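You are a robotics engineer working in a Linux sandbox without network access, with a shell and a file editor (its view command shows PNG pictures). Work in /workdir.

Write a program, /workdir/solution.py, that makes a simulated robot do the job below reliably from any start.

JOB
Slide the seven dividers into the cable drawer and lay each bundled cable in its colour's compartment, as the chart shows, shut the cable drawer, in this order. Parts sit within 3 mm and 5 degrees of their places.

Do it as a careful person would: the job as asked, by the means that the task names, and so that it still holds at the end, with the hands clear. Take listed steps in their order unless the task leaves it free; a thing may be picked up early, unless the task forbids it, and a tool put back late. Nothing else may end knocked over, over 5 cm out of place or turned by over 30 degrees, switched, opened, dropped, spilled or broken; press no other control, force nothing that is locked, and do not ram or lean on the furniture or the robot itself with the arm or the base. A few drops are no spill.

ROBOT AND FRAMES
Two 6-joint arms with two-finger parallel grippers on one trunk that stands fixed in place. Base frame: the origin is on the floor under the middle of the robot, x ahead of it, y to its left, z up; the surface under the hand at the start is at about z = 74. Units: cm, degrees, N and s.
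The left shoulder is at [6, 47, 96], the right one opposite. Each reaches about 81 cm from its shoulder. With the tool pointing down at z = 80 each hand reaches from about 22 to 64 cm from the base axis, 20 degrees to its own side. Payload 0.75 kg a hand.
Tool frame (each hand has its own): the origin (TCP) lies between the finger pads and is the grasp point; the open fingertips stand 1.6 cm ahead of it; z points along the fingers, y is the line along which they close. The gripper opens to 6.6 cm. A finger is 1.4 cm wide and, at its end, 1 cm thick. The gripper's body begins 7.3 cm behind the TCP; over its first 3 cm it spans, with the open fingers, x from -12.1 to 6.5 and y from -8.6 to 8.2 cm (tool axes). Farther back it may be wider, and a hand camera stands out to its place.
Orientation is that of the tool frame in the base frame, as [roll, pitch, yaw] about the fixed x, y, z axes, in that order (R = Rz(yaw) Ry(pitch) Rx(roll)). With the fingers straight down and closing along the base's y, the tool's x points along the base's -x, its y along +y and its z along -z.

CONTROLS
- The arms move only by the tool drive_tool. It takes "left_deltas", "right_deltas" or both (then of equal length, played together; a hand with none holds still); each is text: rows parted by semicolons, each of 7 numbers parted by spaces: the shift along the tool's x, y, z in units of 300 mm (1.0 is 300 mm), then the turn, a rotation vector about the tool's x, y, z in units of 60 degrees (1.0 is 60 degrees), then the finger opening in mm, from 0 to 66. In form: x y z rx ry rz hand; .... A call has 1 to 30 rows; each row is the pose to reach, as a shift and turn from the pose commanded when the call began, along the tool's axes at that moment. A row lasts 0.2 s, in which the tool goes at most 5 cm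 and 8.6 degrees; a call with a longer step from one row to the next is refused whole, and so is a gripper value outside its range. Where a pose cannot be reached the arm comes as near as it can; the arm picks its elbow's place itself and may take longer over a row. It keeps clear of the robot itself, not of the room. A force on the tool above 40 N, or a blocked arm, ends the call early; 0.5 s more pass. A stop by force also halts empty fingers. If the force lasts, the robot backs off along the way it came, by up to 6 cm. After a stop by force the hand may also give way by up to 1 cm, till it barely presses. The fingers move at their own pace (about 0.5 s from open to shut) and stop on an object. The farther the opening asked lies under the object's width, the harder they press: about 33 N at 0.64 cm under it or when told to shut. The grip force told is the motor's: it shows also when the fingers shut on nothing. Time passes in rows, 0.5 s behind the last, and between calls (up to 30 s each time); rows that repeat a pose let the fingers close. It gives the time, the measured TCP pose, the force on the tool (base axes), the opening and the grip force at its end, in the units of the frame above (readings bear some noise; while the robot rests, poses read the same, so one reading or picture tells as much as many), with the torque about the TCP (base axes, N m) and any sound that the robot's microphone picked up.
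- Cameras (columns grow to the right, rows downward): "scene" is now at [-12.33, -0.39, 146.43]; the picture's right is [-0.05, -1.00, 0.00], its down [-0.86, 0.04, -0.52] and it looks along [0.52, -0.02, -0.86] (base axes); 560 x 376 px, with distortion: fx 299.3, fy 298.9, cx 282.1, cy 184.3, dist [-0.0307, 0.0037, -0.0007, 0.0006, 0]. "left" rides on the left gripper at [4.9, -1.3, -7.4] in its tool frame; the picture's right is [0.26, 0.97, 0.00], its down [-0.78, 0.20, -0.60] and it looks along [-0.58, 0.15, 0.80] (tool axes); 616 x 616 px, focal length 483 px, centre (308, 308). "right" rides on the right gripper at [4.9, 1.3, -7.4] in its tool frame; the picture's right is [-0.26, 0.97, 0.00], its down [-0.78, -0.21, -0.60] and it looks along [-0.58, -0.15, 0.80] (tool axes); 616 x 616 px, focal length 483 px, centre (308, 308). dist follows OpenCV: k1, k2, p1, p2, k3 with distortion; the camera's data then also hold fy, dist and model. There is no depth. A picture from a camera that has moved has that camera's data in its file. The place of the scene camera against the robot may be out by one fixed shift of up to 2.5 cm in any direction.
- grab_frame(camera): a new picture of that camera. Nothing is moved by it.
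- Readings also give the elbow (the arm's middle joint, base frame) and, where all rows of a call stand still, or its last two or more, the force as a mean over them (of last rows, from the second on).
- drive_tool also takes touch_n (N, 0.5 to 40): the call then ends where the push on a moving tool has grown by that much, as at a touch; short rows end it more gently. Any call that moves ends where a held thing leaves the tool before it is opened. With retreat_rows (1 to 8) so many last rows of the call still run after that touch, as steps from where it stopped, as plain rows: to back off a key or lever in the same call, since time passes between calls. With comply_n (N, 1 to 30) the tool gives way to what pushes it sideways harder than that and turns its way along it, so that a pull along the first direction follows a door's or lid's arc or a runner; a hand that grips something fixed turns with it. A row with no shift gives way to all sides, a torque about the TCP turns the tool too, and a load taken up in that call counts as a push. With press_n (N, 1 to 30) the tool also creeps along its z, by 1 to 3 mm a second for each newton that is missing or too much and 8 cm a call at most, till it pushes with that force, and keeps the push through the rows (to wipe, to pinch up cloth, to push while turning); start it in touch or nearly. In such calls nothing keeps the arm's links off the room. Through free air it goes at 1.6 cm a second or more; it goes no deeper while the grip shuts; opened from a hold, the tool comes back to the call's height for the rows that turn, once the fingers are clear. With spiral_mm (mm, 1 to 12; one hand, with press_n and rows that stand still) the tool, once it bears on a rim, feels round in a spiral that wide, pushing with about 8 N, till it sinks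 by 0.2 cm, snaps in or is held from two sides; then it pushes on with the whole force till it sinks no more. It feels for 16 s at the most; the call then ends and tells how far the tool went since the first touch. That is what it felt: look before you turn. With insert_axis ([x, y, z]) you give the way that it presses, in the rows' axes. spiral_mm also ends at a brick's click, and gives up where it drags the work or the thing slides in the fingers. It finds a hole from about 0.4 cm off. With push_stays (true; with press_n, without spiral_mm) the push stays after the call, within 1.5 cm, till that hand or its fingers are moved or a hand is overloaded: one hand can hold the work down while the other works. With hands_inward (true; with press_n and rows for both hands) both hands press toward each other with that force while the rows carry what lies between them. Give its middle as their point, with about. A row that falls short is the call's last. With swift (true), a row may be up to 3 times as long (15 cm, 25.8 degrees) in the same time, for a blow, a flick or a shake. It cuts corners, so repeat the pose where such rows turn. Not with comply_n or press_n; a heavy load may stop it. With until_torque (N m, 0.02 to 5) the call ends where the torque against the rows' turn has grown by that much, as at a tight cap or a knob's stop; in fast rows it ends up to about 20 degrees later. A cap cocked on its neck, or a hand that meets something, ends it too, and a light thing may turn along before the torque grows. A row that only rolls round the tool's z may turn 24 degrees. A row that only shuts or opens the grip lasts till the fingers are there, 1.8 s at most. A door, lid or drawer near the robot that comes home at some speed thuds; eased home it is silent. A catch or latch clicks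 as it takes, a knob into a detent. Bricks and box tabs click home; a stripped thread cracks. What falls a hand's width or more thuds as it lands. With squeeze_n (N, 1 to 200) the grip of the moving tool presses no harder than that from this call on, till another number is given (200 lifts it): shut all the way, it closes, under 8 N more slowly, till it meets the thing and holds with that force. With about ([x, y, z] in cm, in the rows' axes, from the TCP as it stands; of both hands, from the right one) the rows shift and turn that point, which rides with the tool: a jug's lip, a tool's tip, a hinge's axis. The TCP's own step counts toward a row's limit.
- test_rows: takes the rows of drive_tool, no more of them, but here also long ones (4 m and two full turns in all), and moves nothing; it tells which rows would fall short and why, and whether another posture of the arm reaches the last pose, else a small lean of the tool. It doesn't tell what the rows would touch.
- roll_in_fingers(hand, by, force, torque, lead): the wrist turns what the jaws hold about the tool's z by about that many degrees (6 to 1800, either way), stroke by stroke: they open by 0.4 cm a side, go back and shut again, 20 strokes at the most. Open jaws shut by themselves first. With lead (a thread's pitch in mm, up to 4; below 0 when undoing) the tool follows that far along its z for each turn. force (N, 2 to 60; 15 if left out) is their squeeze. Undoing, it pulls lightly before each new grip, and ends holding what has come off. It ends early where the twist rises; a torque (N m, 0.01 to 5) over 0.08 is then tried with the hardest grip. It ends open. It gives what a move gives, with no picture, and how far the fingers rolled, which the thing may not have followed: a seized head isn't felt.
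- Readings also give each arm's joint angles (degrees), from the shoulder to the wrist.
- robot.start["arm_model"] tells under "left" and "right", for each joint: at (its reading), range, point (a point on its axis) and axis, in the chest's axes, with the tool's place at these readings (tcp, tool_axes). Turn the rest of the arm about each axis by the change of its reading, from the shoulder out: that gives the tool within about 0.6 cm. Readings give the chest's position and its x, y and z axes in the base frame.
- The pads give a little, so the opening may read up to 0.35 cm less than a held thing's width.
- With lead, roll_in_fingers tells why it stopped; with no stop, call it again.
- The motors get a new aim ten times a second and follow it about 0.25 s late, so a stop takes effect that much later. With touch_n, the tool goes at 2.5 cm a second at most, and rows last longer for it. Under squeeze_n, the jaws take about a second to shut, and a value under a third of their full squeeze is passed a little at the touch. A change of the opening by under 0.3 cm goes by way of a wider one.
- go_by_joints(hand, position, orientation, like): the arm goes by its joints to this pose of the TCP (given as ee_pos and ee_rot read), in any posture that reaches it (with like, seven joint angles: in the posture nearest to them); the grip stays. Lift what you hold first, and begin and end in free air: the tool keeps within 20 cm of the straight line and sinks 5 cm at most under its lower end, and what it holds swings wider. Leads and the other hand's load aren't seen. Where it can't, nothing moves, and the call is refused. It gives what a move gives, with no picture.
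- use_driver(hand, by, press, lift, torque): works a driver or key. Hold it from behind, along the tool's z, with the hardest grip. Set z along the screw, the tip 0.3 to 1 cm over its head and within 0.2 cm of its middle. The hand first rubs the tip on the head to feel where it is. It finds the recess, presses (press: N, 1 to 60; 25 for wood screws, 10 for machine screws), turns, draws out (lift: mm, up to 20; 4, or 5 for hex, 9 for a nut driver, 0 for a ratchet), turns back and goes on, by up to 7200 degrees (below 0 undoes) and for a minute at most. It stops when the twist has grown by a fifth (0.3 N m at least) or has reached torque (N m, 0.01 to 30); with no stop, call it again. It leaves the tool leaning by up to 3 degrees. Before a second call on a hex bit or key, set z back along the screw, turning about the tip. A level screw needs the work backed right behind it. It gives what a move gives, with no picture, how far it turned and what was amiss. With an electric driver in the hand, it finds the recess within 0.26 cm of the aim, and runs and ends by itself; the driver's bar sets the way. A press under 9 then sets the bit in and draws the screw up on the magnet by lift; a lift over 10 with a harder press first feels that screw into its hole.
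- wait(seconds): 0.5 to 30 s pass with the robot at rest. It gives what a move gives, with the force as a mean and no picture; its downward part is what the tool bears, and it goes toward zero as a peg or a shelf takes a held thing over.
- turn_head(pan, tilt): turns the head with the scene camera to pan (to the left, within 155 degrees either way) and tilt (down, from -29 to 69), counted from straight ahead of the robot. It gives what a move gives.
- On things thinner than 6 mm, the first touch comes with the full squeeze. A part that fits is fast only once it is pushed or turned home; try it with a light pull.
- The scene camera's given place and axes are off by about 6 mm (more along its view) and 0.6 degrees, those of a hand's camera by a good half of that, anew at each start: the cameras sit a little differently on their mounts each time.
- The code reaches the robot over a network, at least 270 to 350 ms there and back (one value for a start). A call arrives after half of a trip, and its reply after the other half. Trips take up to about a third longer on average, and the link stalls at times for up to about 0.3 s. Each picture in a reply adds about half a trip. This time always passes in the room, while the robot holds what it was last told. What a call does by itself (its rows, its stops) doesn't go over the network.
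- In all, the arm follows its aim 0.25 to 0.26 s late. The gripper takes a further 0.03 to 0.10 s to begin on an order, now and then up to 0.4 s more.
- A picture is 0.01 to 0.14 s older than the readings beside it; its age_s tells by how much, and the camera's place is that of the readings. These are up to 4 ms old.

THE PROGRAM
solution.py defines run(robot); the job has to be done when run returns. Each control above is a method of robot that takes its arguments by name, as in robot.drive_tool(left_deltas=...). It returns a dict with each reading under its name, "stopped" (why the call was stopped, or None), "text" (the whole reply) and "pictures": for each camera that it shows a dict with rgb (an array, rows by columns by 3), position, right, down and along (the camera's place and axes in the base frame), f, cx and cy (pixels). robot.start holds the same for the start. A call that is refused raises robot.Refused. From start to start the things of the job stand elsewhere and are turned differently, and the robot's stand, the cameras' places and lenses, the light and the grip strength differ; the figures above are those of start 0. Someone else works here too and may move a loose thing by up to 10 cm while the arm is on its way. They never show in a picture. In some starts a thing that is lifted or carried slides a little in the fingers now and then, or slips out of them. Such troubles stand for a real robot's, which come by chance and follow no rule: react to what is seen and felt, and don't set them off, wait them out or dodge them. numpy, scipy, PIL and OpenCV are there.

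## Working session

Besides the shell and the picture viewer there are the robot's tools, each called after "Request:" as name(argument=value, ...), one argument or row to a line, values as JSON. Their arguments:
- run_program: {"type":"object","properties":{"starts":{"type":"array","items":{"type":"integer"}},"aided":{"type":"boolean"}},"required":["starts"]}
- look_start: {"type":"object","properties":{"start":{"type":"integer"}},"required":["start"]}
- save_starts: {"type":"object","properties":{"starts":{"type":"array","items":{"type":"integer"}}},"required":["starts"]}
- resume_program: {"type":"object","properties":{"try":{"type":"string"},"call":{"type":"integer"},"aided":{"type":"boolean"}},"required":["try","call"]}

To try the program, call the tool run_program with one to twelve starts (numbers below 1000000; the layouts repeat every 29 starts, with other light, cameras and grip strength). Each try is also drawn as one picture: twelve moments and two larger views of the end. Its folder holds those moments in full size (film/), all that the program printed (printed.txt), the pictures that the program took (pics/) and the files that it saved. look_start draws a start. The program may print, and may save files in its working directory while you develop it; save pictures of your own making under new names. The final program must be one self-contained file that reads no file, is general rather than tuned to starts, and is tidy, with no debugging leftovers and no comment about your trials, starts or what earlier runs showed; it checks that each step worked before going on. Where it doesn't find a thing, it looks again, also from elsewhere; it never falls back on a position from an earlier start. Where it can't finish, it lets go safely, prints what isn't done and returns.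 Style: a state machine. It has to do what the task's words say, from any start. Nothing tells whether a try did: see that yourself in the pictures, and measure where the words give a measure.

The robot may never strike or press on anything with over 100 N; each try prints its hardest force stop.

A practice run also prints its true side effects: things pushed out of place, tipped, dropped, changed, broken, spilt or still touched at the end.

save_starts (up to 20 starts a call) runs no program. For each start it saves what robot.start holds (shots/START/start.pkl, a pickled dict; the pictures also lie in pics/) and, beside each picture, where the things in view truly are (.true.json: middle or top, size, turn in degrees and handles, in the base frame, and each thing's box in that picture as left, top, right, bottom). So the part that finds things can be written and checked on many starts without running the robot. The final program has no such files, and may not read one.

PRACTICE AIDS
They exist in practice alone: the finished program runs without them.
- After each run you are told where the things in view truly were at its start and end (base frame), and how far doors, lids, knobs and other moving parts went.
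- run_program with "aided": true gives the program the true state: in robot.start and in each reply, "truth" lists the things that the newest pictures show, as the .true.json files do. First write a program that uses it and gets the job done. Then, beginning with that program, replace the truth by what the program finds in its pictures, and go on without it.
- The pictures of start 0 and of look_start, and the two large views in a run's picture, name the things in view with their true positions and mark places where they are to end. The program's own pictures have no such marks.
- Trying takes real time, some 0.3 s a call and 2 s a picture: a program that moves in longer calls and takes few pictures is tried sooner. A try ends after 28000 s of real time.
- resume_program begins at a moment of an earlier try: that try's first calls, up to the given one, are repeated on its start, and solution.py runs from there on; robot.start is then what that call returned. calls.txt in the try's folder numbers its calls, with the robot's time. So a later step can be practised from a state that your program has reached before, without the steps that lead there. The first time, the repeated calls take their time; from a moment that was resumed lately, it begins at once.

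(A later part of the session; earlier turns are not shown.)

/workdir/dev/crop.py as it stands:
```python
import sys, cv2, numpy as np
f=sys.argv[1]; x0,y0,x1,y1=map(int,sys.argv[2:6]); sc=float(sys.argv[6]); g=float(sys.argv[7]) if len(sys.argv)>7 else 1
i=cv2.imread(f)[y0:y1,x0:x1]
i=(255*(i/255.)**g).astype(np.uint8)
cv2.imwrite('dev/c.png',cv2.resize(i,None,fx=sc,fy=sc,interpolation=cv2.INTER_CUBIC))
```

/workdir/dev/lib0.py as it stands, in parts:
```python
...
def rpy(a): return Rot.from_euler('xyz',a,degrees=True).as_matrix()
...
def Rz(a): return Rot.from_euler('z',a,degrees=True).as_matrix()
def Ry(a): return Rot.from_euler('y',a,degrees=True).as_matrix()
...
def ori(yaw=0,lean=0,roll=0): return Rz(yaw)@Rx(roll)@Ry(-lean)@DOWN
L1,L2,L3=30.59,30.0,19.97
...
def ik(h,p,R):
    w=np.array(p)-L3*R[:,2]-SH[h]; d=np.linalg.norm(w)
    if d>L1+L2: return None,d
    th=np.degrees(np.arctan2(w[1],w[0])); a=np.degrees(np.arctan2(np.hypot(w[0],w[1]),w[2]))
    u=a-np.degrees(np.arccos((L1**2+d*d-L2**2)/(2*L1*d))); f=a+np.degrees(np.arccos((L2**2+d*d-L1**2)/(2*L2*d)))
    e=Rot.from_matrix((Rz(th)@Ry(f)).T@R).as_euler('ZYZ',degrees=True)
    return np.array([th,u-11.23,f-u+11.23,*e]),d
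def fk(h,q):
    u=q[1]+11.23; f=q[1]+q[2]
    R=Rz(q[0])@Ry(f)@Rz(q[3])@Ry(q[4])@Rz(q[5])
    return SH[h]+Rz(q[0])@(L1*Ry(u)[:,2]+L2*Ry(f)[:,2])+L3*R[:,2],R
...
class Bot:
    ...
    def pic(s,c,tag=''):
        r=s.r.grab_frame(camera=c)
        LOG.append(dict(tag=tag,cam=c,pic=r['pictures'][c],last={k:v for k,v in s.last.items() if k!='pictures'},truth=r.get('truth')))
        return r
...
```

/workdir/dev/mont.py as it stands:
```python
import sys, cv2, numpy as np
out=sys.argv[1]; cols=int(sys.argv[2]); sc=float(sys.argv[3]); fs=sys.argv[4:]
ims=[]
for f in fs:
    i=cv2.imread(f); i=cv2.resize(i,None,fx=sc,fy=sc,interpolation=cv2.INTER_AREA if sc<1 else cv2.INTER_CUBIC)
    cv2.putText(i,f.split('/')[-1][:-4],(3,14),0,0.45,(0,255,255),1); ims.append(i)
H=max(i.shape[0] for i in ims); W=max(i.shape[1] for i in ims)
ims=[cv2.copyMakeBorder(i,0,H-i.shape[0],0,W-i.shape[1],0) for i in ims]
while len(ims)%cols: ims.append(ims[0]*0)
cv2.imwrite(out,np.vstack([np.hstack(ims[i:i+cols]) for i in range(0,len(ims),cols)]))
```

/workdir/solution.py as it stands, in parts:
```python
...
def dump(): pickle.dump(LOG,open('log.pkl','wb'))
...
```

```bash
cd /workdir; P=runs/006_start0/pics; python3 - <<'E'
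import pickle
L=pickle.load(open('/workdir/runs/006_start0/log.pkl','rb'))
for i in (2,3):
    t=L[i]['last']['text']; print('\n'.join(l for l in t.split('\n') if not l.startswith(('left','chest','head','right_f','right_t','right_g'))))
E
python3 dev/mont.py dev/v.png 3 1 $(ls $P/*_right.png | sed -n '3p;5p;6p;7p;9p') $(ls $P/*_left.png | tail -1)
```

```text
time: 13.2
right_ee_pos: [31.34, -33.94, 79.69]
right_ee_rot: [177.9, 36.9, -163.5]
right_joint angles: [32.5, 7.8, 0.0, 159.3, -161.7, 24.4, 176.0]
right_elbow: [14.21, -41.34, 124.88]
right hand out of reach, approached as far as the arm can: row 1 (row 1: joint 6 at its end (1 is at the shoulder); short by 1.3 cm and 1.0 degrees)
right joints allow a turn about the tool's z of: [0.0, -120.0]
time: 15.6
right_ee_pos: [31.25, -33.89, 79.7]
right_ee_rot: [178.2, 36.8, -163.4]
right_mean force: [-1.4, -1.93, 1.64]
right_joint angles: [33.2, 7.8, 0.0, 159.2, -160.0, 24.4, 175.0]
right_elbow: [14.21, -41.7, 124.77]
right joints allow a turn about the tool's z of: [0.0, -120.0]
```

View /workdir/dev/v.png

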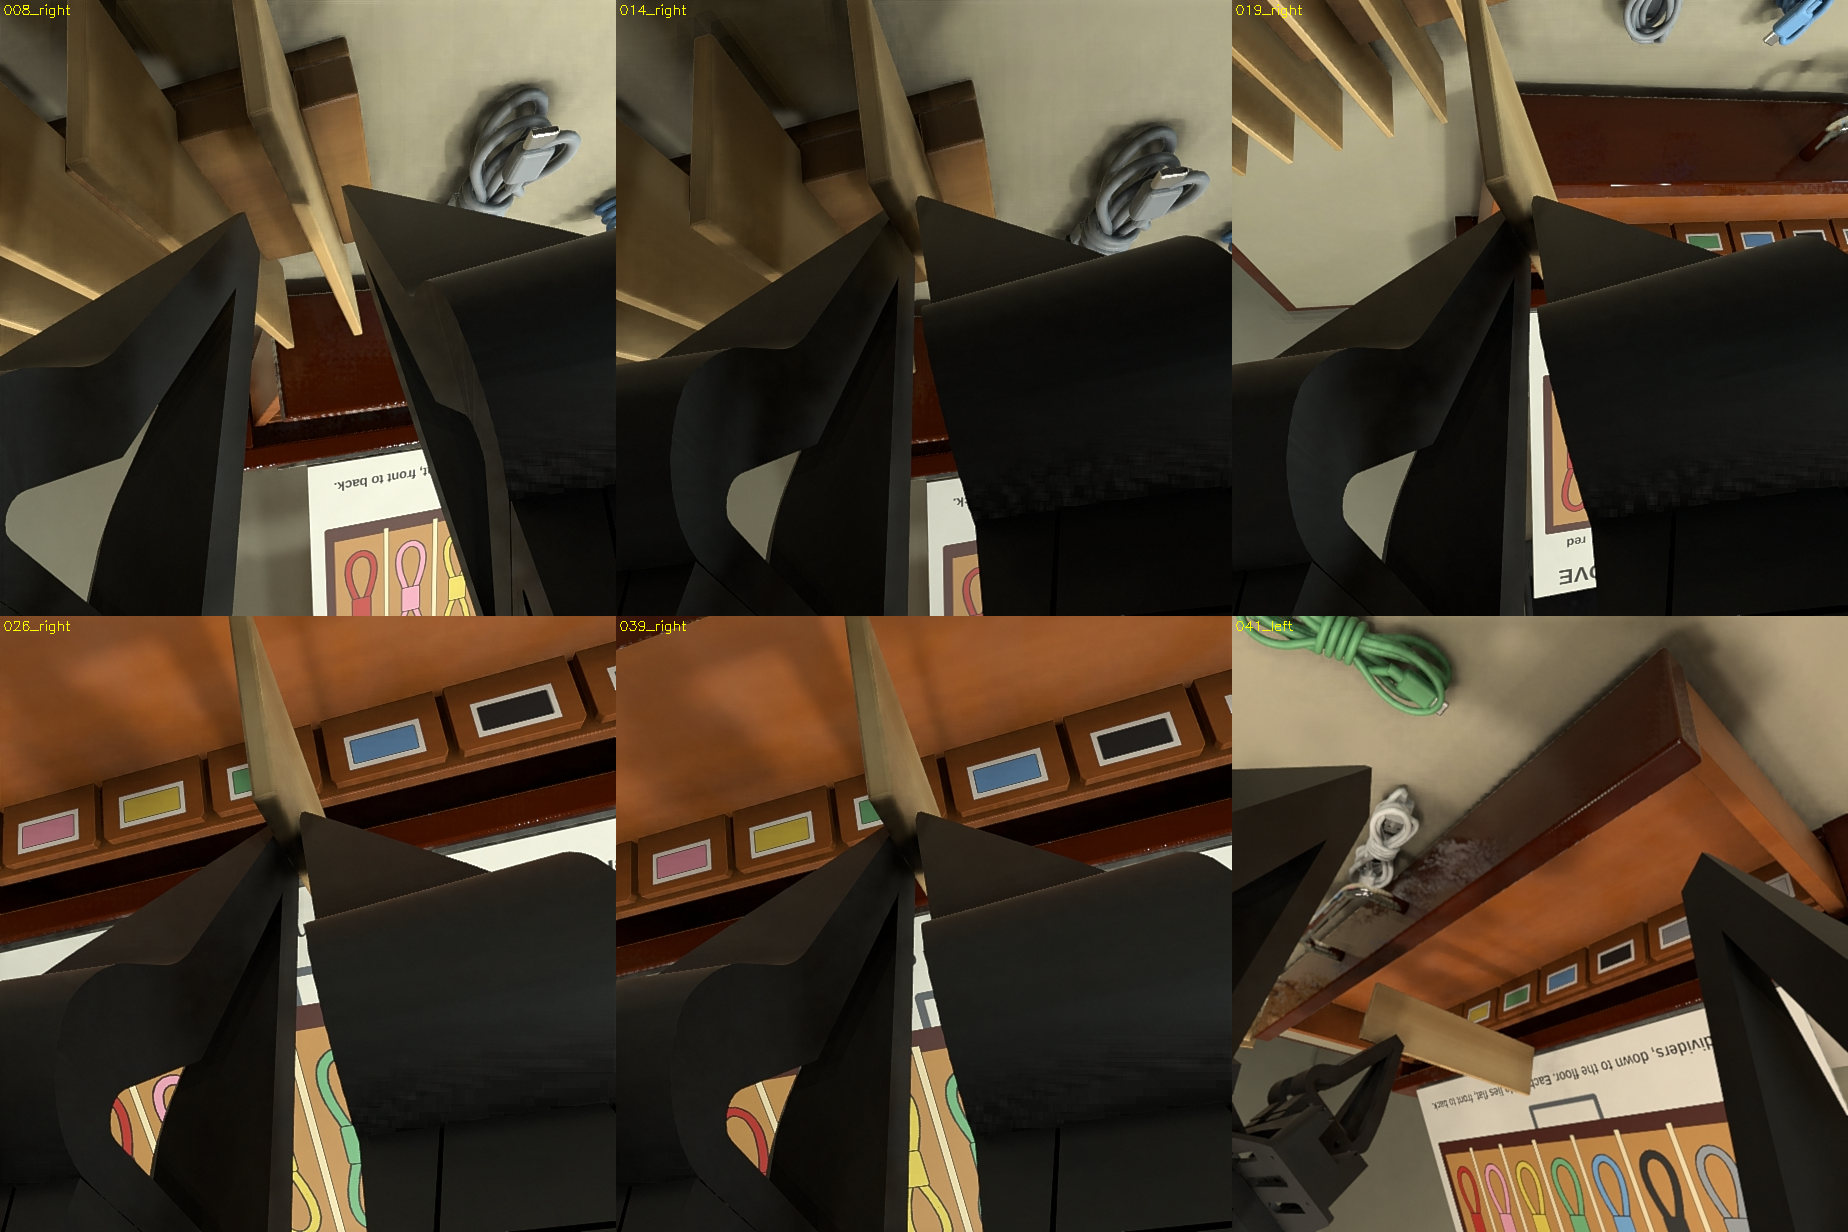

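```bash
cd /workdir; cat > dev/reach.py <<'E'
import sys; sys.path.insert(0,'dev')
from lib0 import *
import json
def truth(s,c='scene'): return json.load(open(f'shots/{s}/pics/000_{c}.true.json'))['things']
def wrap(a): return (a+180)%360-180
for lean,a in [(40,3.5),(40,4.5),(35,3.5)]:
    rows=[]
    for s in range(29):
        for t in truth(s):
            if t['name']!='divider': continue
            yaw=t['yaw']+90; R=ori(yaw,lean); tip=np.array([*t['centre'][:2],77.4])-(7.45-a)*Rz(yaw)[:,0]
            o=[]
            for dz in(0,4,10):
                q,d=ik('right',tip+[0,0,dz]-1.3*R[:,2],R)
                o.append((q,d))
            q,d=o[0]
            if abs(q[3])>110: o=[(np.array([*q[:3],wrap(q[3]+180),-q[4],wrap(q[5]+180)]),d) for q,d in o]
            rows.append([o[0][1],*o[0][0],o[1][0][3],o[1][0][4],o[2][0][3],o[2][0][4],s])
    r=np.array(rows); np.set_printoptions(suppress=True,linewidth=200)
    print(lean,a,'min',r.min(0).round(),'max',r.max(0).round(),'neg',(r[:,5]<0).sum(),'of',len(r))
    i=np.argsort(np.minimum(abs(r[:,5]),abs(r[:,8])))[:5]; print(r[i].round())
E
python3 dev/reach.py
```

```text
40 3.5 min [  12.  -27.   14.  110. -109.  -43. -149.  -92.  -35. -180.  -40.    0.] max [ 40.  70.  34. 169. 110.  45. 169.  94.  48. 171.  53.  28.] neg 154 of 203
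[[ 25.  24.  20. 143.  13. -22.  -6.  21. -14. 109.  -5.  24.]
 [ 25.  36.  19. 143.  17. -23.  -8.  27. -14. 105.  -7.  15.]
 [ 26.  30.  20. 141.  25. -22. -12.  39. -15. 106. -10.  24.]
 [ 25.  43.  20. 142.  29. -23. -13.  44. -16. 104. -11.  15.]
 [ 26.  37.  21. 139.  37. -23. -18.  54. -16. 107. -14.  24.]]
40 4.5 min [  13.  -26.   14.  109. -108.  -41. -147.  -91.  -34. -180.  -38.    0.] max [ 40.  69.  34. 167. 110.  44. 168.  94.  47. 169.  53.  28.] neg 154 of 203
[[ 26.  23.  20. 141.  13. -21.  -7.  22. -13. 114.  -5.  24.]
 [ 26.  36.  20. 141.  17. -22.  -8.  28. -14. 109.  -7.  15.]
 [ 27.  30.  21. 139.  25. -21. -13.  40. -14. 108.  -9.  24.]
 [ 26.  42.  21. 140.  29. -22. -15.  45. -15. 107. -11.  15.]
 [ 27.  36.  22. 137.  37. -21. -20.  56. -16. 108. -14.  24.]]
35 3.5 min [  13.  -25.    9.  109. -110.  -32. -146.  -92.  -29. -180.  -37.    0.] max [ 40.  68.  32. 167. 109.  42. 159.  95.  46. 178.  53.  28.] neg 134 of 203
[[  26.   23.   18.  140.   18.  -13.  -12.   46.   -6.  157.  -11.   24.]
 [  26.   36.   18.  140.   23.  -14.  -15.   54.   -7.  151.  -11.   15.]
 [  22.   16.   15.  148.   -1.  -18.    0.   -2.   -8. -179.   -9.   23.]
 [  27.   30.   19.  139.   34.  -14.  -22.   70.   -8.  144.  -13.   24.]
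 [  21.   16.   14.  150.   -1.  -19.    1.   -3.   -8. -177.   -9.   27.]]
```

```bash
cd /workdir
cat > dev/fing.py <<'E'
import sys; sys.path.insert(0,'dev')
from lib0 import *
import cv2
from scipy.ndimage import map_coordinates
def line(g,a,b,r=5):
    a,b=np.array(a,float),np.array(b,float)
    for r in(r,2.5):
        t=(b-a)/np.linalg.norm(b-a); n=np.array([t[1],-t[0]]); u=np.linspace(.12,.88,25); P=a+u[:,None]*(b-a); s=np.arange(-r,r+.1,.25)
        X=P[:,None]+s[None,:,None]*n; v=map_coordinates(g,[X[...,1],X[...,0]],order=1); d=abs(v[:,2:]-v[:,:-2])**3
        o=(d*s[1:-1]).sum(1)/d.sum(1); k=np.polyfit(u,o,1); a,b=a+k[1]*n,b+(k[0]+k[1])*n
    return np.cross([*a,1],[*b,1])
L=pickle.load(open('runs/005_start0/log.pkl','rb'))
l=L[9]; pic=l['pic']
L4=pickle.load(open('runs/004_start0/log.pkl','rb')); pic=L4[2]['pic']; l=L4[2]
g=pic['rgb'][...,0].astype(float)
R=rpy(l['last']['right_ee_rot']); p=np.array(l['last']['right_ee_pos'])
Rc=R.T@np.stack([pic['right'],pic['down'],pic['along']],1); c=R.T@(pic['position']-p); print(Rc.round(4),c.round(3),l['last']['right_finger_gap'])
A=[(20,305),(141,238),(161,276),(138,390)]; B=[(600,161),(460,156),(464,204),(520,325)]
out=[]
for Q in(A,B):
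    ls=[line(g,Q[i],Q[i+1]) for i in range(3)]
    cs=[np.cross(ls[i],ls[i+1]) for i in range(2)]; cs=[x[:2]/x[2] for x in cs]; print(np.round(cs,1))
    ends=[]
    for ln,q in((ls[0],Q[0]),(ls[2],Q[3])):
        n=ln[:2]/np.linalg.norm(ln[:2]); ends.append(np.array(q)-n*(ln@[*q,1])/np.linalg.norm(ln[:2]))
    out.append([Rc@np.array([*(x-307.5)/483.1,1]) for x in(cs[0],cs[1],*ends)])
for k in(0,1):
    M=np.stack([-out[0][k],out[1][k]],1); s=np.linalg.lstsq(M,[0,6.6,0],rcond=None)[0]
    print((c+s[0]*out[0][k]).round(2),(c+s[1]*out[1][k]).round(2))
# long edges: planes through the camera, intersected with mirror image
for k in(0,1):
    n0=np.cross(out[0][k],out[0][k+2]); n1=np.cross(out[1][k],out[1][k+2])*[1,-1,1]; d=np.cross(n0,n1); print('dir',(-d/d[2]).round(3))
E
python3 dev/fing.py; python3 - <<'E'
import sys; sys.path.insert(0,'/workdir/dev')
from lib0 import *
for r in ('005','006'):
  e=[]
  for l in pickle.load(open(f'/workdir/runs/{r}_start0/log.pkl','rb')):
    for h in('left','right'):
        q=np.array(l['last'][h+'_joint angles'])[[0,1,3,4,5,6]]*([-1,1,1,-1,1,-1] if h=='left' else 1)
        p,R=fk(h,q); e.append(np.r_[p-l['last'][h+'_ee_pos'],Rot.from_matrix(R@rpy(l['last'][h+'_ee_rot']).T).as_rotvec(degrees=True)])
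  print(np.mean(e,0).round(2),np.std(e,0).round(2))
E
```

```text
[[-2.548e-01 -7.763e-01 -5.766e-01]
 [ 9.670e-01 -2.047e-01 -1.518e-01]
 [-1.000e-04 -5.963e-01  8.028e-01]] [ 4.775  1.273 -7.285] 6.6
[[140.7 235.6]
 [162.  275.8]]
[[458.7 153.5]
 [462.2 203. ]]
[ 0.98 -3.35  1.77] [1.04 3.25 1.79]
[-0.06 -3.35  1.79] [-0.01  3.25  1.81]
dir [ 0.197 -0.457 -1.   ]
dir [-0.357 -0.099 -1.   ]
[-0.01  0.    0.   -0.01  0.03  0.01] [0.02 0.02 0.03 0.04 0.05 0.07]
[-0.01  0.01  0.    0.01  0.04 -0.01] [0.02 0.03 0.03 0.07 0.05 0.05]
```

```bash
cd /workdir; mkdir -p src; cat > src/a_head.py <<'E'
"""Fit seven dividers into the cable drawer, sort eight cables into it and shut it.

Lengths are in cm and angles in degrees; poses are 4x4 matrices.  A hand's pose is that of the
point midway between its fingertips, with the tool's axes.
"""
import cv2
import numpy as np
from scipy.optimize import linear_sum_assignment
from scipy.spatial.transform import Rotation


# ------------------------------------------------------------------ geometry

def turn(axis, angle):
    return Rotation.from_euler(axis, angle, degrees=True).as_matrix()


def pose(position=(0, 0, 0), rotation=None):
    T = np.eye(4)
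    T[:3, 3] = position
    if rotation is not None:
        T[:3, :3] = rotation
    return T


def inverse(T):
    return pose(-T[:3, :3].T @ T[:3, 3], T[:3, :3].T)


def apply(T, points):
    return np.asarray(points, float) @ T[:3, :3].T + T[:3, 3]


def to_vector(T):
    """Shift and rotation vector of a pose."""
    return np.r_[T[:3, 3], Rotation.from_matrix(T[:3, :3]).as_rotvec(degrees=True)]


def from_vector(v):
    return pose(v[:3], Rotation.from_rotvec(np.array(v[3:]), degrees=True).as_matrix())


def shifted(T, by):
    return pose(by) @ T


def blend(A, B, part):
    return A @ from_vector(part * to_vector(inverse(A) @ B))


def wrap(angle, period=360.0):
    return (angle + period / 2) % period - period / 2


def heading(v):
    return float(np.degrees(np.arctan2(v[1], v[0])))


def attitude(yaw=0.0, lean=0.0, roll=0.0):
    """Fingers down, then leant so that they point ahead, rolled to the left, and yawed."""
    return turn('z', yaw) @ turn('x', roll) @ turn('y', 180 - lean)


E
cat > src/b_kin.py <<'E'
# ------------------------------------------------------------------ kinematics

UPPER_ARM, FOREARM, WRIST_TO_TCP, TCP_TO_TIP = 30.59, 30.0, 19.97, 1.6
ELBOW_OFFSET = 11.23
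SHOULDERS = {'left': np.array([6.0, 47.0, 96.0]), 'right': np.array([6.0, -47.0, 96.0])}
JOINT_SIGNS = {'left': np.array([-1, 1, 1, -1, 1, -1]), 'right': np.ones(6)}
JOINT_LOW = np.array([-172, -100, 14, -172, -102, -172])
JOINT_HIGH = np.array([172, 68.5, 175, 172, 123, 172])


def forward(side, q):
    """The fingertips' pose at these joint angles."""
    waist, upper, fore = turn('z', q[0]), turn('y', q[1] + ELBOW_OFFSET), turn('y', q[1] + q[2])
    R = waist @ fore @ Rotation.from_euler('ZYZ', q[3:], degrees=True).as_matrix()
    wrist = SHOULDERS[side] + waist @ (UPPER_ARM * upper[:, 2] + FOREARM * fore[:, 2])
    return pose(wrist + (WRIST_TO_TCP + TCP_TO_TIP) * R[:, 2], R)


def postures(side, T):
    """The joint angles, within their ranges, that give this pose: none, one or two wrist branches."""
    w = T[:3, 3] - (WRIST_TO_TCP + TCP_TO_TIP) * T[:3, 2] - SHOULDERS[side]
    d = np.linalg.norm(w)
    if not 5 < d < UPPER_ARM + FOREARM:
        return []
    slope = np.degrees(np.arccos(w[2] / d))
    upper = slope - np.degrees(np.arccos((UPPER_ARM ** 2 + d * d - FOREARM ** 2) / (2 * UPPER_ARM * d)))
    fore = slope + np.degrees(np.arccos((FOREARM ** 2 + d * d - UPPER_ARM ** 2) / (2 * FOREARM * d)))
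    M = (turn('z', heading(w)) @ turn('y', fore)).T @ T[:3, :3]
    arm = [heading(w), upper - ELBOW_OFFSET, fore - upper + ELBOW_OFFSET]
    roll, spin = heading(M[:, 2]), heading([-M[2, 0], M[2, 1]])
    bend = np.degrees(np.arccos(np.clip(M[2, 2], -1, 1)))
    both = [np.array(arm + [roll, bend, spin]), np.array(arm + [wrap(roll + 180), -bend, wrap(spin + 180)])]
    return [q for q in both if (q > JOINT_LOW).all() and (q < JOINT_HIGH).all()]


def nearest_posture(side, T, like):
    return min(postures(side, T), key=lambda q: np.abs(q - like).sum(), default=None)


E
cat src/a_head.py src/b_kin.py > solution.py; cat >> solution.py <<'E'
import pickle
LOG=[]
class A:
    def __init__(s,robot,side): s.r=robot; s.side=side; s.last=robot.start; s.gap=66
    def q(s): return np.array(s.last[s.side+'_joint angles'])[[0,1,3,4,5,6]]*JOINT_SIGNS[s.side]
    def T(s): return pose(s.last[s.side+'_ee_pos'],turn('xyz',s.last[s.side+'_ee_rot']))@pose([0,0,1.6])
    def jump(s,T,like=None):
        q=nearest_posture(s.side,T,s.q() if like is None else like); t0=s.last['time']
        C=T@pose([0,0,-1.6]); j=q*JOINT_SIGNS[s.side]
        s.last=s.r.go_by_joints(hand=s.side,position=C[:3,3].tolist(),orientation=Rotation.from_matrix(C[:3,:3]).as_euler('xyz',degrees=True).tolist(),like=np.insert(j,2,0).tolist())
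        s.aim=T; s.qa=q; print('jump',q.round(),(s.q()-q).round(1),round(s.last['time']-t0,1),s.last['stopped'])
    def line(s,T,hold=1):
        v=to_vector(inverse(s.aim)@T); n=int(max(1,np.ceil(np.linalg.norm(v[:3])/2.5),np.ceil(np.linalg.norm(v[3:])/6)))
        O=pose([0,0,-1.6]); rows=[to_vector(inverse(s.aim@O)@blend(s.aim,T,min(1,k/n))@O)/[30,30,30,60,60,60] for k in range(1,n+1+hold)]
        s.last=s.r.drive_tool(**{s.side+'_deltas':';'.join(' '.join('%.6f'%x for x in r)+' %g'%s.gap for r in rows)})
        s.aim=T; s.qa=nearest_posture(s.side,T,s.qa)
        if 'out of reach' in s.last['text'] or s.last['stopped']: print('PROBLEM',s.last['text'][-600:])
    def pic(s,tag):
        r=s.r.grab_frame(camera=s.side); LOG.append(dict(tag=tag,cam=s.side,pic=r['pictures'][s.side],last={k:v for k,v in s.last.items() if k not in('pictures',)},truth=None))
def run(robot):
    t=robot.start['truth']; t=t if isinstance(t,list) else t['things']
    D=[x for x in t if x['name']=='cable drawer'][0]['centre']
    L,R=A(robot,'left'),A(robot,'right'); rng=np.random.default_rng(1); ST={}
    L.jump(pose([28,42,100],attitude())); R.jump(pose([28,-42,100],attitude()))
    for a,sg in((R,1),(L,-1)):
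        def P(x,y,z,yaw=0,lean=0,roll=0): return pose([x,y,z],attitude(sg*yaw,lean,sg*roll))
        y0=D[1]-sg*17; y1=np.clip(D[1]+sg*17,*((-99,-2) if sg>0 else (2,99))); x=D[0]-3
        Ts=[P(x-8,y0,95,0,10),P(x,y0,86,0,0),P(x,y0,86,0,40),P(x,(y0+y1)/2,86,0,40),P(x,y1,86,0,40),P(x,y1,92,0,40),P(x,y1,86,0,40),P(x,y1-3*sg,86,0,40),P(x,y1,86,0,40),P(x-3,y1,86,0,40),P(x,y1,86,0,40),
            P(x-10,y1,90,0,30),P(x-14,y0,90,0,10),P(x-18,y0-8*sg,90,25,5),P(x-5,y0,88,60,10),P(x-8,y1,88,-35,30),P(x-4,y0,88,0,20,20),P(x-10,y0,100,0,0)]
        for i,T in enumerate(Ts):
            if not postures(a.side,T): print('skip',i); continue
            if i in(0,2,12,13,14,15,16,17): a.jump(T,[0,0,90,0,60,0])
            else: a.line(T)
            a.pic(i)
        T=P(x,(y0+y1)/2,88,0,40); a.jump(T,[0,0,90,0,60,0]); q0=a.qa; S=[(a.qa,a.q(),a.T(),a.last[a.side+'_force'],1)]
        d=np.zeros(6)
        for k in range(40):
            d=.8*d+rng.normal(size=6)*[.4,.7,.7,.6,.6,.6]*(rng.random()<.85); h=1 if k<25 else 4
            a.line(forward(a.side,q0+d),h); S.append((a.qa,a.q(),a.T(),a.last[a.side+'_force'],h))
        ST[a.side]=S
        if sg>0:
            a.jump(pose([31,-42,90],attitude(0,40)),[0,0,150,0,-30,0]); a.pic('rack')
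            a.jump(T,[0,0,90,0,60,0])
        a.jump(pose([28,-42*sg,100],attitude()),[0,0,90,0,60,0])
    pickle.dump(LOG,open('log.pkl','wb')); pickle.dump((ST,D),open('st.pkl','wb'))
E
```

```text
(no output)
```

Request:
run_program(
  starts=[0,3,9,12],
  aided=true,
)

```text
start 0: the program ran to its end; ended at 229 s after 161 calls; force stops 0; side effects: none; picture: runs/007_start0/film.png
truly, at the start (base frame, cm): divider middle [35.3, -31.3, 76.6], turned -68.0 degrees; divider middle [36.5, -34.1, 76.6], turned -68.0 degrees; divider middle [37.7, -37.0, 76.6], turned -68.0 degrees; divider middle [38.9, -39.9, 76.6], turned -68.0 degrees; divider middle [40.1, -42.7, 76.6], turned -68.0 degrees; divider middle [41.2, -45.6, 76.6], turned -68.0 degrees; divider middle [42.4, -48.4, 76.6], turned -68.0 degrees; bundled cable middle [43.8, -2.3, 75.1], turned 103.0 degrees; bundled cable middle [37.0, -24.3, 75.1], turned 7.0 degrees; bundled cable middle [33.8, 38.1, 75.1], turned -102.0 degrees; bundled cable middle [36.1, -15.2, 75.1], turned 168.0 degrees; bundled cable middle [36.0, 8.8, 75.1], turned -168.0 degrees; bundled cable middle [42.5, 22.7, 75.1], turned -152.0 degrees; bundled cable middle [29.9, -2.6, 75.1], turned -70.0 degrees; bundled cable middle [45.7, 41.1, 75.1], turned 167.0 degrees; cable drawer middle [53.4, -6.5, 77.1], slid to 17.0 (shut 0.0, open 17.0)
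truly, at the end (base frame, cm): divider middle [35.3, -31.3, 76.6], turned -68.0 degrees; divider middle [36.5, -34.1, 76.6], turned -68.0 degrees; divider middle [37.7, -37.0, 76.6], turned -68.0 degrees; divider middle [38.9, -39.9, 76.6], turned -68.0 degrees; divider middle [40.1, -42.7, 76.6], turned -68.0 degrees; divider middle [41.2, -45.6, 76.6], turned -68.0 degrees; divider middle [42.4, -48.4, 76.6], turned -68.0 degrees; bundled cable middle [43.8, -2.3, 75.1], turned 103.0 degrees; bundled cable middle [37.0, -24.3, 75.1], turned 7.0 degrees; bundled cable middle [33.8, 38.1, 75.1], turned -102.0 degrees; bundled cable middle [36.1, -15.2, 75.1], turned 168.0 degrees; bundled cable middle [36.0, 8.8, 75.1], turned -168.0 degrees; bundled cable middle [42.5, 22.7, 75.1], turned -152.0 degrees; bundled cable middle [29.9, -2.6, 75.1], turned -70.0 degrees; bundled cable middle [45.7, 41.1, 75.1], turned 167.0 degrees; cable drawer middle [53.4, -6.5, 77.1], slid to 17.0 (shut 0.0, open 17.0)
truly, parts that move: cable drawer slides from 0 (shut) to 170 (open) mm: 170 at the start, 170 to 170 on the way, 170 at the end
jump [-13. -25. 123.   0.  82. -13.] [-0.1  0.6  0.1 -0.2  0.1  0.3] 2.1 None
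jump [ 13. -25. 123.  -0.  82.  13.] [-0.   0.8 -0.   0.  -0.2 -0. ] 3.8 None
jump [36. 11. 95. -6. 66. 38.] [-0.1  0.2  0.9  0.5  0.4 -0.3] 1.7 None
jump [ 38.  20. 111. -58.  28.  85.] [-0.1  1.6 -0.1  0.7  0.1 -0.6] 2.7 None
jump [ 41.   6. 112.  -8.  55.  46.] [ 0.3  1.6 -0.2 -0.3  0.4  0.3] 2.5 None
jump [ 31.  -6. 126.  -1.  55.   6.] [ 0.1  1.2 -0.2 -0.3  0.2  0.3] 2.2 None
jump [ 28.  20.  96.   6.  56. -35.] [ 0.2  0.3  1.  -0.4  0.1  0.3] 2.2 None
jump [ 62.  56.  37. -30.  91.  97.] [-0.1  0.3  1.1  0.6 -0.4 -0.3] 3.4 None
jump [ 27.  12. 112.  16.  29.  18.] [ 0.2  1.7 -0.3 -0.5  0.6  0.7] 3.1 None
jump [34. 11. 84. -0. 85. 34.] [-0.1  1.5  1.1  0.2 -0.4 -0.2] 2.8 None
jump [ 48.  29.  90. -47.  41.  79.] [ 0.   0.2  0.   0.7  0.3 -0.4] 2.7 None
jump [ 24. -35. 160. -43.  22.  60.] [ 0.4  0.5  0.  -0.6  0.3  0.9] 2.5 None
jump [ 48.  29.  90. -47.  41.  79.] [ 0.   0.4  0.7  0.5  0.2 -0.5] 2.9 None
jump [ 13. -25. 123.  -0.  82.  13.] [ 0.2  0.8 -0.  -0.2 -0.3  0.2] 2.2 None
jump [-48.  28.  69.   8.  77. -50.] [ 0.1  0.3  1.  -0.5  0.3  0.5] 119.8 None
jump [-50.  34.  86.  47.  42. -81.] [ 0.1  2.2 -0.3 -0.9  0.6  0.9] 2.6 None
jump [-54.  22.  87.   9.  64. -57.] [-0.   1.8  0.   0.4 -0.4 -0.2] 2.1 None
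jump [-48.   8. 108.   2.  59. -24.] [-0.1  1.5 -0.1  0.2 -0.  -0.3] 2.1 None
jump [-42.  33.  74.  -4.  64.  20.] [-0.1  0.2  1.2  0.1 -0.4 -0.2] 2.3 None
jump [-62.  56.  37.  30.  91. -97.] [-0.   0.3  1.3 -0.4 -0.5  0.2] 3.1 None
jump [-42.  24.  93.  -1.  34. -45.] [-0.2  1.9 -0.2  0.2  0.4 -0.2] 2.8 None
jump [-47.  30.  55.   0.  95. -47.] [ 0.1  0.2  1.3 -0.1 -0.5  0.1] 2.8 None
jump [-53.  38.  74.  43.  50. -76.] [ 0.1  0.4 -0.3 -0.8  0.6  0.3] 2.6 None
jump [-13. -25. 123.   0.  82. -13.] [-0.3  0.9 -0.2  0.3 -0.1 -0.2] 2.3 None

start 3: the program ran to its end; ended at 218 s after 153 calls; force stops 0; side effects: none; picture: runs/007_start3/film.png
truly, at the start (base frame, cm): divider middle [38.2, -16.9, 76.6], turned -81.0 degrees; divider middle [38.6, -19.9, 76.6], turned -81.0 degrees; divider middle [39.1, -23.0, 76.6], turned -81.0 degrees; divider middle [39.6, -26.1, 76.6], turned -81.0 degrees; divider middle [40.0, -29.1, 76.6], turned -81.0 degrees; divider middle [40.5, -32.2, 76.6], turned -81.0 degrees; divider middle [41.0, -35.3, 76.6], turned -81.0 degrees; bundled cable middle [40.1, 3.8, 75.1], turned -90.0 degrees; bundled cable middle [43.0, -10.2, 75.1], turned -2.0 degrees; bundled cable middle [40.2, 54.4, 75.1], turned -166.0 degrees; bundled cable middle [30.7, -5.8, 75.1], turned -84.0 degrees; bundled cable middle [46.2, 17.8, 75.1], turned 0.0 degrees; bundled cable middle [38.9, 40.3, 75.1], turned -14.0 degrees; bundled cable middle [33.8, 16.6, 75.1], turned 176.0 degrees; bundled cable middle [43.3, 30.2, 75.1], turned -36.0 degrees; cable drawer middle [58.4, 8.5, 77.1], slid to 17.0 (shut 0.0, open 17.0)
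truly, at the end (base frame, cm): divider middle [38.2, -16.9, 76.6], turned -81.0 degrees; divider middle [38.6, -19.9, 76.6], turned -81.0 degrees; divider middle [39.1, -23.0, 76.6], turned -81.0 degrees; divider middle [39.6, -26.1, 76.6], turned -81.0 degrees; divider middle [40.0, -29.1, 76.6], turned -81.0 degrees; divider middle [40.5, -32.2, 76.6], turned -81.0 degrees; divider middle [41.0, -35.3, 76.6], turned -81.0 degrees; bundled cable middle [40.1, 3.8, 75.1], turned -90.0 degrees; bundled cable middle [43.0, -10.2, 75.1], turned -2.0 degrees; bundled cable middle [40.2, 54.4, 75.1], turned -166.0 degrees; bundled cable middle [30.7, -5.8, 75.1], turned -84.0 degrees; bundled cable middle [46.2, 17.8, 75.1], turned 0.0 degrees; bundled cable middle [38.9, 40.3, 75.1], turned -14.0 degrees; bundled cable middle [33.8, 16.6, 75.1], turned 176.0 degrees; bundled cable middle [43.3, 30.2, 75.1], turned -36.0 degrees; cable drawer middle [58.4, 8.5, 77.1], slid to 17.0 (shut 0.0, open 17.0)
truly, parts that move: cable drawer slides from 0 (shut) to 170 (open) mm: 170 at the start, 170 to 170 on the way, 170 at the end
jump [-13. -25. 123.   0.  82. -13.] [-0.2  0.8 -0.1 -0.1  0.1 -0.1] 1.7 None
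jump [ 13. -25. 123.  -0.  82.  13.] [ 0.4  0.7  0.1  0.  -0.   0.2] 4.0 None
jump [46. 40. 48. -7. 85. 46.] [ 0.1  0.2  1.2  0.1 -0.  -0.1] 2.6 None
skip 1
jump [ 47.  43.  70. -41.  46.  71.] [-0.1  0.5 -0.2  0.7  0.5 -0.4] 2.4 None
jump [51. 31. 73. -8. 70. 53.] [-0.1  1.9  0.3 -0.1 -0.6  0.1] 2.1 None
jump [45. 17. 96. -2. 63. 21.] [ 0.1  1.7  0.  -0.1  0.   0.2] 2.1 None
jump [ 40.  45.  52.   4.  74. -21.] [ 0.   0.4  1.  -0.1 -0.1  0.2] 2.6 None
skip 15
jump [40. 33. 78.  3. 41. 42.] [-0.   2.2  0.1  0.1  0.1 -0.5] 2.5 None
skip 17
jump [ 50.  46.  59. -38.  53.  67.] [ 0.   0.3  1.3  0.3 -0.4 -0.1] 2.5 None
jump [ 24. -35. 160. -43.  22.  60.] [ 0.7  0.8  0.  -1.   0.6  1.4] 3.0 None
jump [ 50.  46.  59. -38.  53.  67.] [-0.1  0.3  1.3 -0.2 -0.3  0.1] 3.7 None
jump [ 13. -25. 123.  -0.  82.  13.] [ 0.2  0.8 -0.1 -0.1 -0.   0.2] 2.5 None
jump [-30.  16.  87.   5.  68. -31.] [ 0.1  0.3  1.  -0.3  0.3  0.4] 111.5 None
jump [-31.  24. 103.  51.  25. -73.] [-0.   1.9 -0.2  0.1  0.2 -0.3] 2.8 None
jump [-34.  10. 106.   7.  56. -38.] [-0.1  1.6 -0.1  0.3  0.1 -0.1] 2.6 None
jump [-23.   0. 119.  -0.  56.   2.] [-0.1  1.2  0.   0.2 -0.1 -0.2] 2.1 None
jump [-23.  26.  86.  -7.  60.  40.] [ 0.   0.2  1.   0.4 -0.1 -0.3] 2.2 None
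skip 15
jump [-21.  18. 103. -19.  34. -11.] [-0.2  1.8 -0.3  0.5  0.7 -0.2] 2.5 None
jump [-29.  18.  74.   0.  88. -29.] [ 0.2  1.7  1.1 -0.2 -0.3  0.4] 2.7 None
jump [-43.  34.  82.  42.  41. -70.] [-0.   0.4  0.  -0.4  0.4  0. ] 2.6 None
jump [-13. -25. 123.   0.  82. -13.] [-0.4  0.9 -0.1  0.5 -0.1 -0.3] 2.3 None

start 9: the program ran to its end; ended at 210 s after 161 calls; force stops 0; side effects: none; picture: runs/007_start9/film.png
truly, at the start (base frame, cm): divider middle [38.9, -31.1, 76.6], turned -98.0 degrees; divider middle [38.5, -34.2, 76.6], turned -98.0 degrees; divider middle [38.1, -37.3, 76.6], turned -98.0 degrees; divider middle [37.7, -40.3, 76.6], turned -98.0 degrees; divider middle [37.3, -43.4, 76.6], turned -98.0 degrees; divider middle [36.9, -46.5, 76.6], turned -98.0 degrees; divider middle [36.5, -49.6, 76.6], turned -98.0 degrees; bundled cable middle [30.0, -1.3, 75.1], turned 162.0 degrees; bundled cable middle [33.4, -24.2, 75.1], turned -172.0 degrees; bundled cable middle [52.1, 30.2, 75.1], turned 50.0 degrees; bundled cable middle [35.9, -14.2, 75.1], turned 105.0 degrees; bundled cable middle [28.8, 12.5, 75.1], turned -69.0 degrees; bundled cable middle [40.5, 14.3, 75.1], turned 165.0 degrees; bundled cable middle [39.9, -2.0, 75.1], turned -71.0 degrees; bundled cable middle [31.9, 43.9, 75.1], turned -37.0 degrees; cable drawer middle [53.4, -6.5, 77.1], slid to 17.0 (shut 0.0, open 17.0)
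truly, at the end (base frame, cm): divider middle [38.9, -31.1, 76.6], turned -98.0 degrees; divider middle [38.5, -34.2, 76.6], turned -98.0 degrees; divider middle [38.1, -37.3, 76.6], turned -98.0 degrees; divider middle [37.7, -40.3, 76.6], turned -98.0 degrees; divider middle [37.3, -43.4, 76.6], turned -98.0 degrees; divider middle [36.9, -46.5, 76.6], turned -98.0 degrees; divider middle [36.5, -49.6, 76.6], turned -98.0 degrees; bundled cable middle [30.0, -1.3, 75.1], turned 162.0 degrees; bundled cable middle [33.4, -24.2, 75.1], turned -172.0 degrees; bundled cable middle [52.1, 30.2, 75.1], turned 50.0 degrees; bundled cable middle [35.9, -14.2, 75.1], turned 105.0 degrees; bundled cable middle [28.8, 12.5, 75.1], turned -69.0 degrees; bundled cable middle [40.5, 14.3, 75.1], turned 165.0 degrees; bundled cable middle [39.9, -2.0, 75.1], turned -71.0 degrees; bundled cable middle [31.9, 43.9, 75.1], turned -37.0 degrees; cable drawer middle [53.4, -6.5, 77.1], slid to 17.0 (shut 0.0, open 17.0)
truly, parts that move: cable drawer slides from 0 (shut) to 170 (open) mm: 170 at the start, 170 to 170 on the way, 170 at the end
jump [-13. -25. 123.   0.  82. -13.] [-0.1  0.7  0.1  0.1  0.2  0.1] 2.4 None
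jump [ 13. -25. 123.  -0.  82.  13.] [ 0.3  0.8 -0.   0.   0.4  0.2] 4.2 None
jump [36. 11. 95. -6. 66. 38.] [-0.   0.3  0.7  0.3  0.7 -0.2] 1.7 None
jump [ 38.  20. 111. -58.  28.  85.] [ 0.   1.8 -0.1  0.   0.5  0.1] 2.6 None
jump [ 41.   6. 112.  -8.  55.  46.] [ 0.1  1.5 -0.  -0.1  0.2  0.1] 2.3 None
jump [ 31.  -6. 126.  -1.  55.   6.] [ 0.2  1.2 -0.1 -0.2  0.   0.2] 1.9 None
jump [ 28.  20.  96.   6.  56. -35.] [ 0.1  0.3  0.8 -0.2  0.1  0.3] 2.0 None
jump [ 62.  56.  37. -30.  91.  97.] [ 0.   0.5  0.7  0.6 -0.2 -0.2] 3.1 None
jump [ 27.  12. 112.  16.  29.  18.] [ 0.1  1.7  0.  -0.1  0.4 -0.1] 2.9 None
jump [34. 11. 84. -0. 85. 34.] [-0.1  1.7  0.6  0.2 -0.  -0.1] 2.5 None
jump [ 48.  29.  90. -47.  41.  79.] [-0.1  0.3 -0.2  0.9  0.6 -0.8] 2.4 None
jump [ 24. -35. 160. -43.  22.  60.] [ 0.2  0.4 -0.1  0.6  0.5 -0.7] 2.3 None
jump [ 48.  29.  90. -47.  41.  79.] [-0.2  0.2  0.7  0.9 -0.1 -0.9] 2.8 None
jump [ 13. -25. 123.  -0.  82.  13.] [ 0.2  0.8  0.1 -0.3 -0.3 -0. ] 2.1 None
jump [-48.  28.  69.   8.  77. -50.] [-0.1  0.4  0.8 -0.1  0.3  0.1] 110.3 None
jump [-50.  34.  86.  47.  42. -81.] [-0.   2.1  0.2 -0.1  0.1 -0.2] 2.4 None
jump [-54.  22.  87.   9.  64. -57.] [-0.   1.9 -0.2  0.2 -0.2 -0.2] 1.9 None
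jump [-48.   8. 108.   2.  59. -24.] [-0.   1.7 -0.2 -0.   0.4 -0.1] 1.9 None
jump [-42.  33.  74.  -4.  64.  20.] [-0.1  0.4  0.7  0.4  0.2 -0.2] 2.0 None
jump [-62.  56.  37.  30.  91. -97.] [ 0.1  0.3  1.  -0.5 -0.4  0. ] 3.0 None
jump [-42.  24.  93.  -1.  34. -45.] [-0.2  1.9 -0.1  0.3  0.5 -0.3] 2.5 None
jump [-47.  30.  55.   0.  95. -47.] [ 0.2  0.3  1.  -0.  -0.4  0.1] 2.6 None
jump [-53.  38.  74.  43.  50. -76.] [ 0.1  0.4 -0.1 -0.8  0.5  0.7] 2.3 None
jump [-13. -25. 123.   0.  82. -13.] [-0.3  0.7  0.1  0.3 -0.1 -0.2] 2.2 None

start 12: the program ran to its end; ended at 201 s after 153 calls; force stops 0; side effects: none; picture: runs/007_start12/film.png
truly, at the start (base frame, cm): divider middle [42.0, -35.0, 76.6], turned -68.0 degrees; divider middle [43.1, -37.9, 76.6], turned -68.0 degrees; divider middle [44.2, -40.8, 76.6], turned -68.0 degrees; divider middle [45.4, -43.7, 76.6], turned -68.0 degrees; divider middle [46.5, -46.5, 76.6], turned -68.0 degrees; divider middle [47.7, -49.4, 76.6], turned -68.0 degrees; divider middle [48.8, -52.3, 76.6], turned -68.0 degrees; bundled cable middle [39.7, -9.3, 75.1], turned 171.0 degrees; bundled cable middle [45.8, -26.3, 75.1], turned 7.0 degrees; bundled cable middle [31.4, 33.3, 75.1], turned 66.0 degrees; bundled cable middle [41.4, -18.9, 75.1], turned 6.0 degrees; bundled cable middle [45.3, 7.7, 75.1], turned 4.0 degrees; bundled cable middle [36.8, 15.1, 75.1], turned 18.0 degrees; bundled cable middle [35.0, -0.4, 75.1], turned -26.0 degrees; bundled cable middle [41.3, 29.7, 75.1], turned -135.0 degrees; cable drawer middle [58.4, -11.5, 77.1], slid to 17.0 (shut 0.0, open 17.0)
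truly, at the end (base frame, cm): divider middle [42.0, -35.0, 76.6], turned -68.0 degrees; divider middle [43.1, -37.9, 76.6], turned -68.0 degrees; divider middle [44.2, -40.8, 76.6], turned -68.0 degrees; divider middle [45.4, -43.7, 76.6], turned -68.0 degrees; divider middle [46.5, -46.5, 76.6], turned -68.0 degrees; divider middle [47.7, -49.4, 76.6], turned -68.0 degrees; divider middle [48.8, -52.3, 76.6], turned -68.0 degrees; bundled cable middle [39.7, -9.3, 75.1], turned 171.0 degrees; bundled cable middle [45.8, -26.3, 75.1], turned 7.0 degrees; bundled cable middle [31.4, 33.3, 75.1], turned 66.0 degrees; bundled cable middle [41.4, -18.9, 75.1], turned 6.0 degrees; bundled cable middle [45.3, 7.7, 75.1], turned 4.0 degrees; bundled cable middle [36.8, 15.1, 75.1], turned 18.0 degrees; bundled cable middle [35.0, -0.4, 75.1], turned -26.0 degrees; bundled cable middle [41.3, 29.7, 75.1], turned -135.0 degrees; cable drawer middle [58.4, -11.5, 77.1], slid to 17.0 (shut 0.0, open 17.0)
truly, parts that move: cable drawer slides from 0 (shut) to 170 (open) mm: 170 at the start, 170 to 170 on the way, 170 at the end
jump [-13. -25. 123.   0.  82. -13.] [-0.2  0.8 -0.  -0.2  0.2 -0.2] 2.5 None
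jump [ 13. -25. 123.  -0.  82.  13.] [ 0.1  0.6  0.2  0.1 -0.  -0.1] 4.1 None
jump [26. 14. 91. -5. 67. 28.] [-0.2  0.3  0.9  0.4  0.4 -0.2] 1.7 None
jump [ 28.  22. 107. -52.  22.  72.] [ 0.1  1.9 -0.3  0.6  0.8 -0.3] 2.5 None
jump [ 30.   8. 109.  -6.  54.  34.] [ 0.2  1.5 -0.1 -0.1  0.4  0.2] 2.3 None
jump [ 18.  -2. 121.   1.  56.  -7.] [ 0.2  1.4 -0.3 -0.2  0.2  0.3] 2.0 None
jump [ 20.  24.  89.   7.  59. -44.] [ 0.1  0.1  1.  -0.5 -0.   0.3] 2.1 None
skip 15
jump [ 17.  17. 105.  22.  34.   5.] [ 0.2  1.8 -0.1 -0.2  0.5 -0.2] 2.0 None
jump [25. 15. 78. -0. 86. 25.] [-0.3  1.8  0.9  0.3 -0.1 -0.3] 2.5 None
jump [ 42.  32.  85. -43.  39.  70.] [ 0.   0.2  0.1  0.5  0.1 -0.2] 2.4 None
jump [ 24. -35. 160. -43.  22.  60.] [ 0.   0.6 -0.2  0.6  0.3 -0.4] 2.4 None
jump [ 42.  32.  85. -43.  39.  70.] [-0.1  0.3  0.8  0.4 -0.  -0.4] 2.9 None
jump [ 13. -25. 123.  -0.  82.  13.] [ 0.2  0.7  0.2 -0.2 -0.4  0.4] 2.2 None
jump [-48.  49.  32.   7.  93. -47.] [ 0.1  0.1  1.4 -0.3 -0.4  0.1] 108.2 None
skip 1
jump [-49.  47.  61.  39.  50. -69.] [ 0.1  0.6 -0.1 -0.7  0.4  0.2] 2.3 None
jump [-53.  37.  64.   8.  74. -55.] [-0.   2.1  0.   0.3 -0.2 -0.4] 1.8 None
jump [-48.  20.  90.   2.  65. -24.] [-0.1  1.9 -0.3  0.4  0.4 -0.4] 2.0 None
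jump [-42.  52.  40.  -3.  79.  18.] [-0.1  0.4  0.8  0.1  0.1 -0.1] 2.4 None
skip 15
jump [-42.  37.  71.  -1.  44. -45.] [ 0.2  2.2  0.1 -0.2  0.2  0.6] 2.3 None
skip 17
jump [-51.  49.  53.  37.  56. -66.] [ 0.1  0.2  1.2 -0.6 -0.3  0.2] 2.2 None
jump [-13. -25. 123.   0.  82. -13.] [-0.4  0.8 -0.1  0.4 -0.  -0.4] 2.4 None
```

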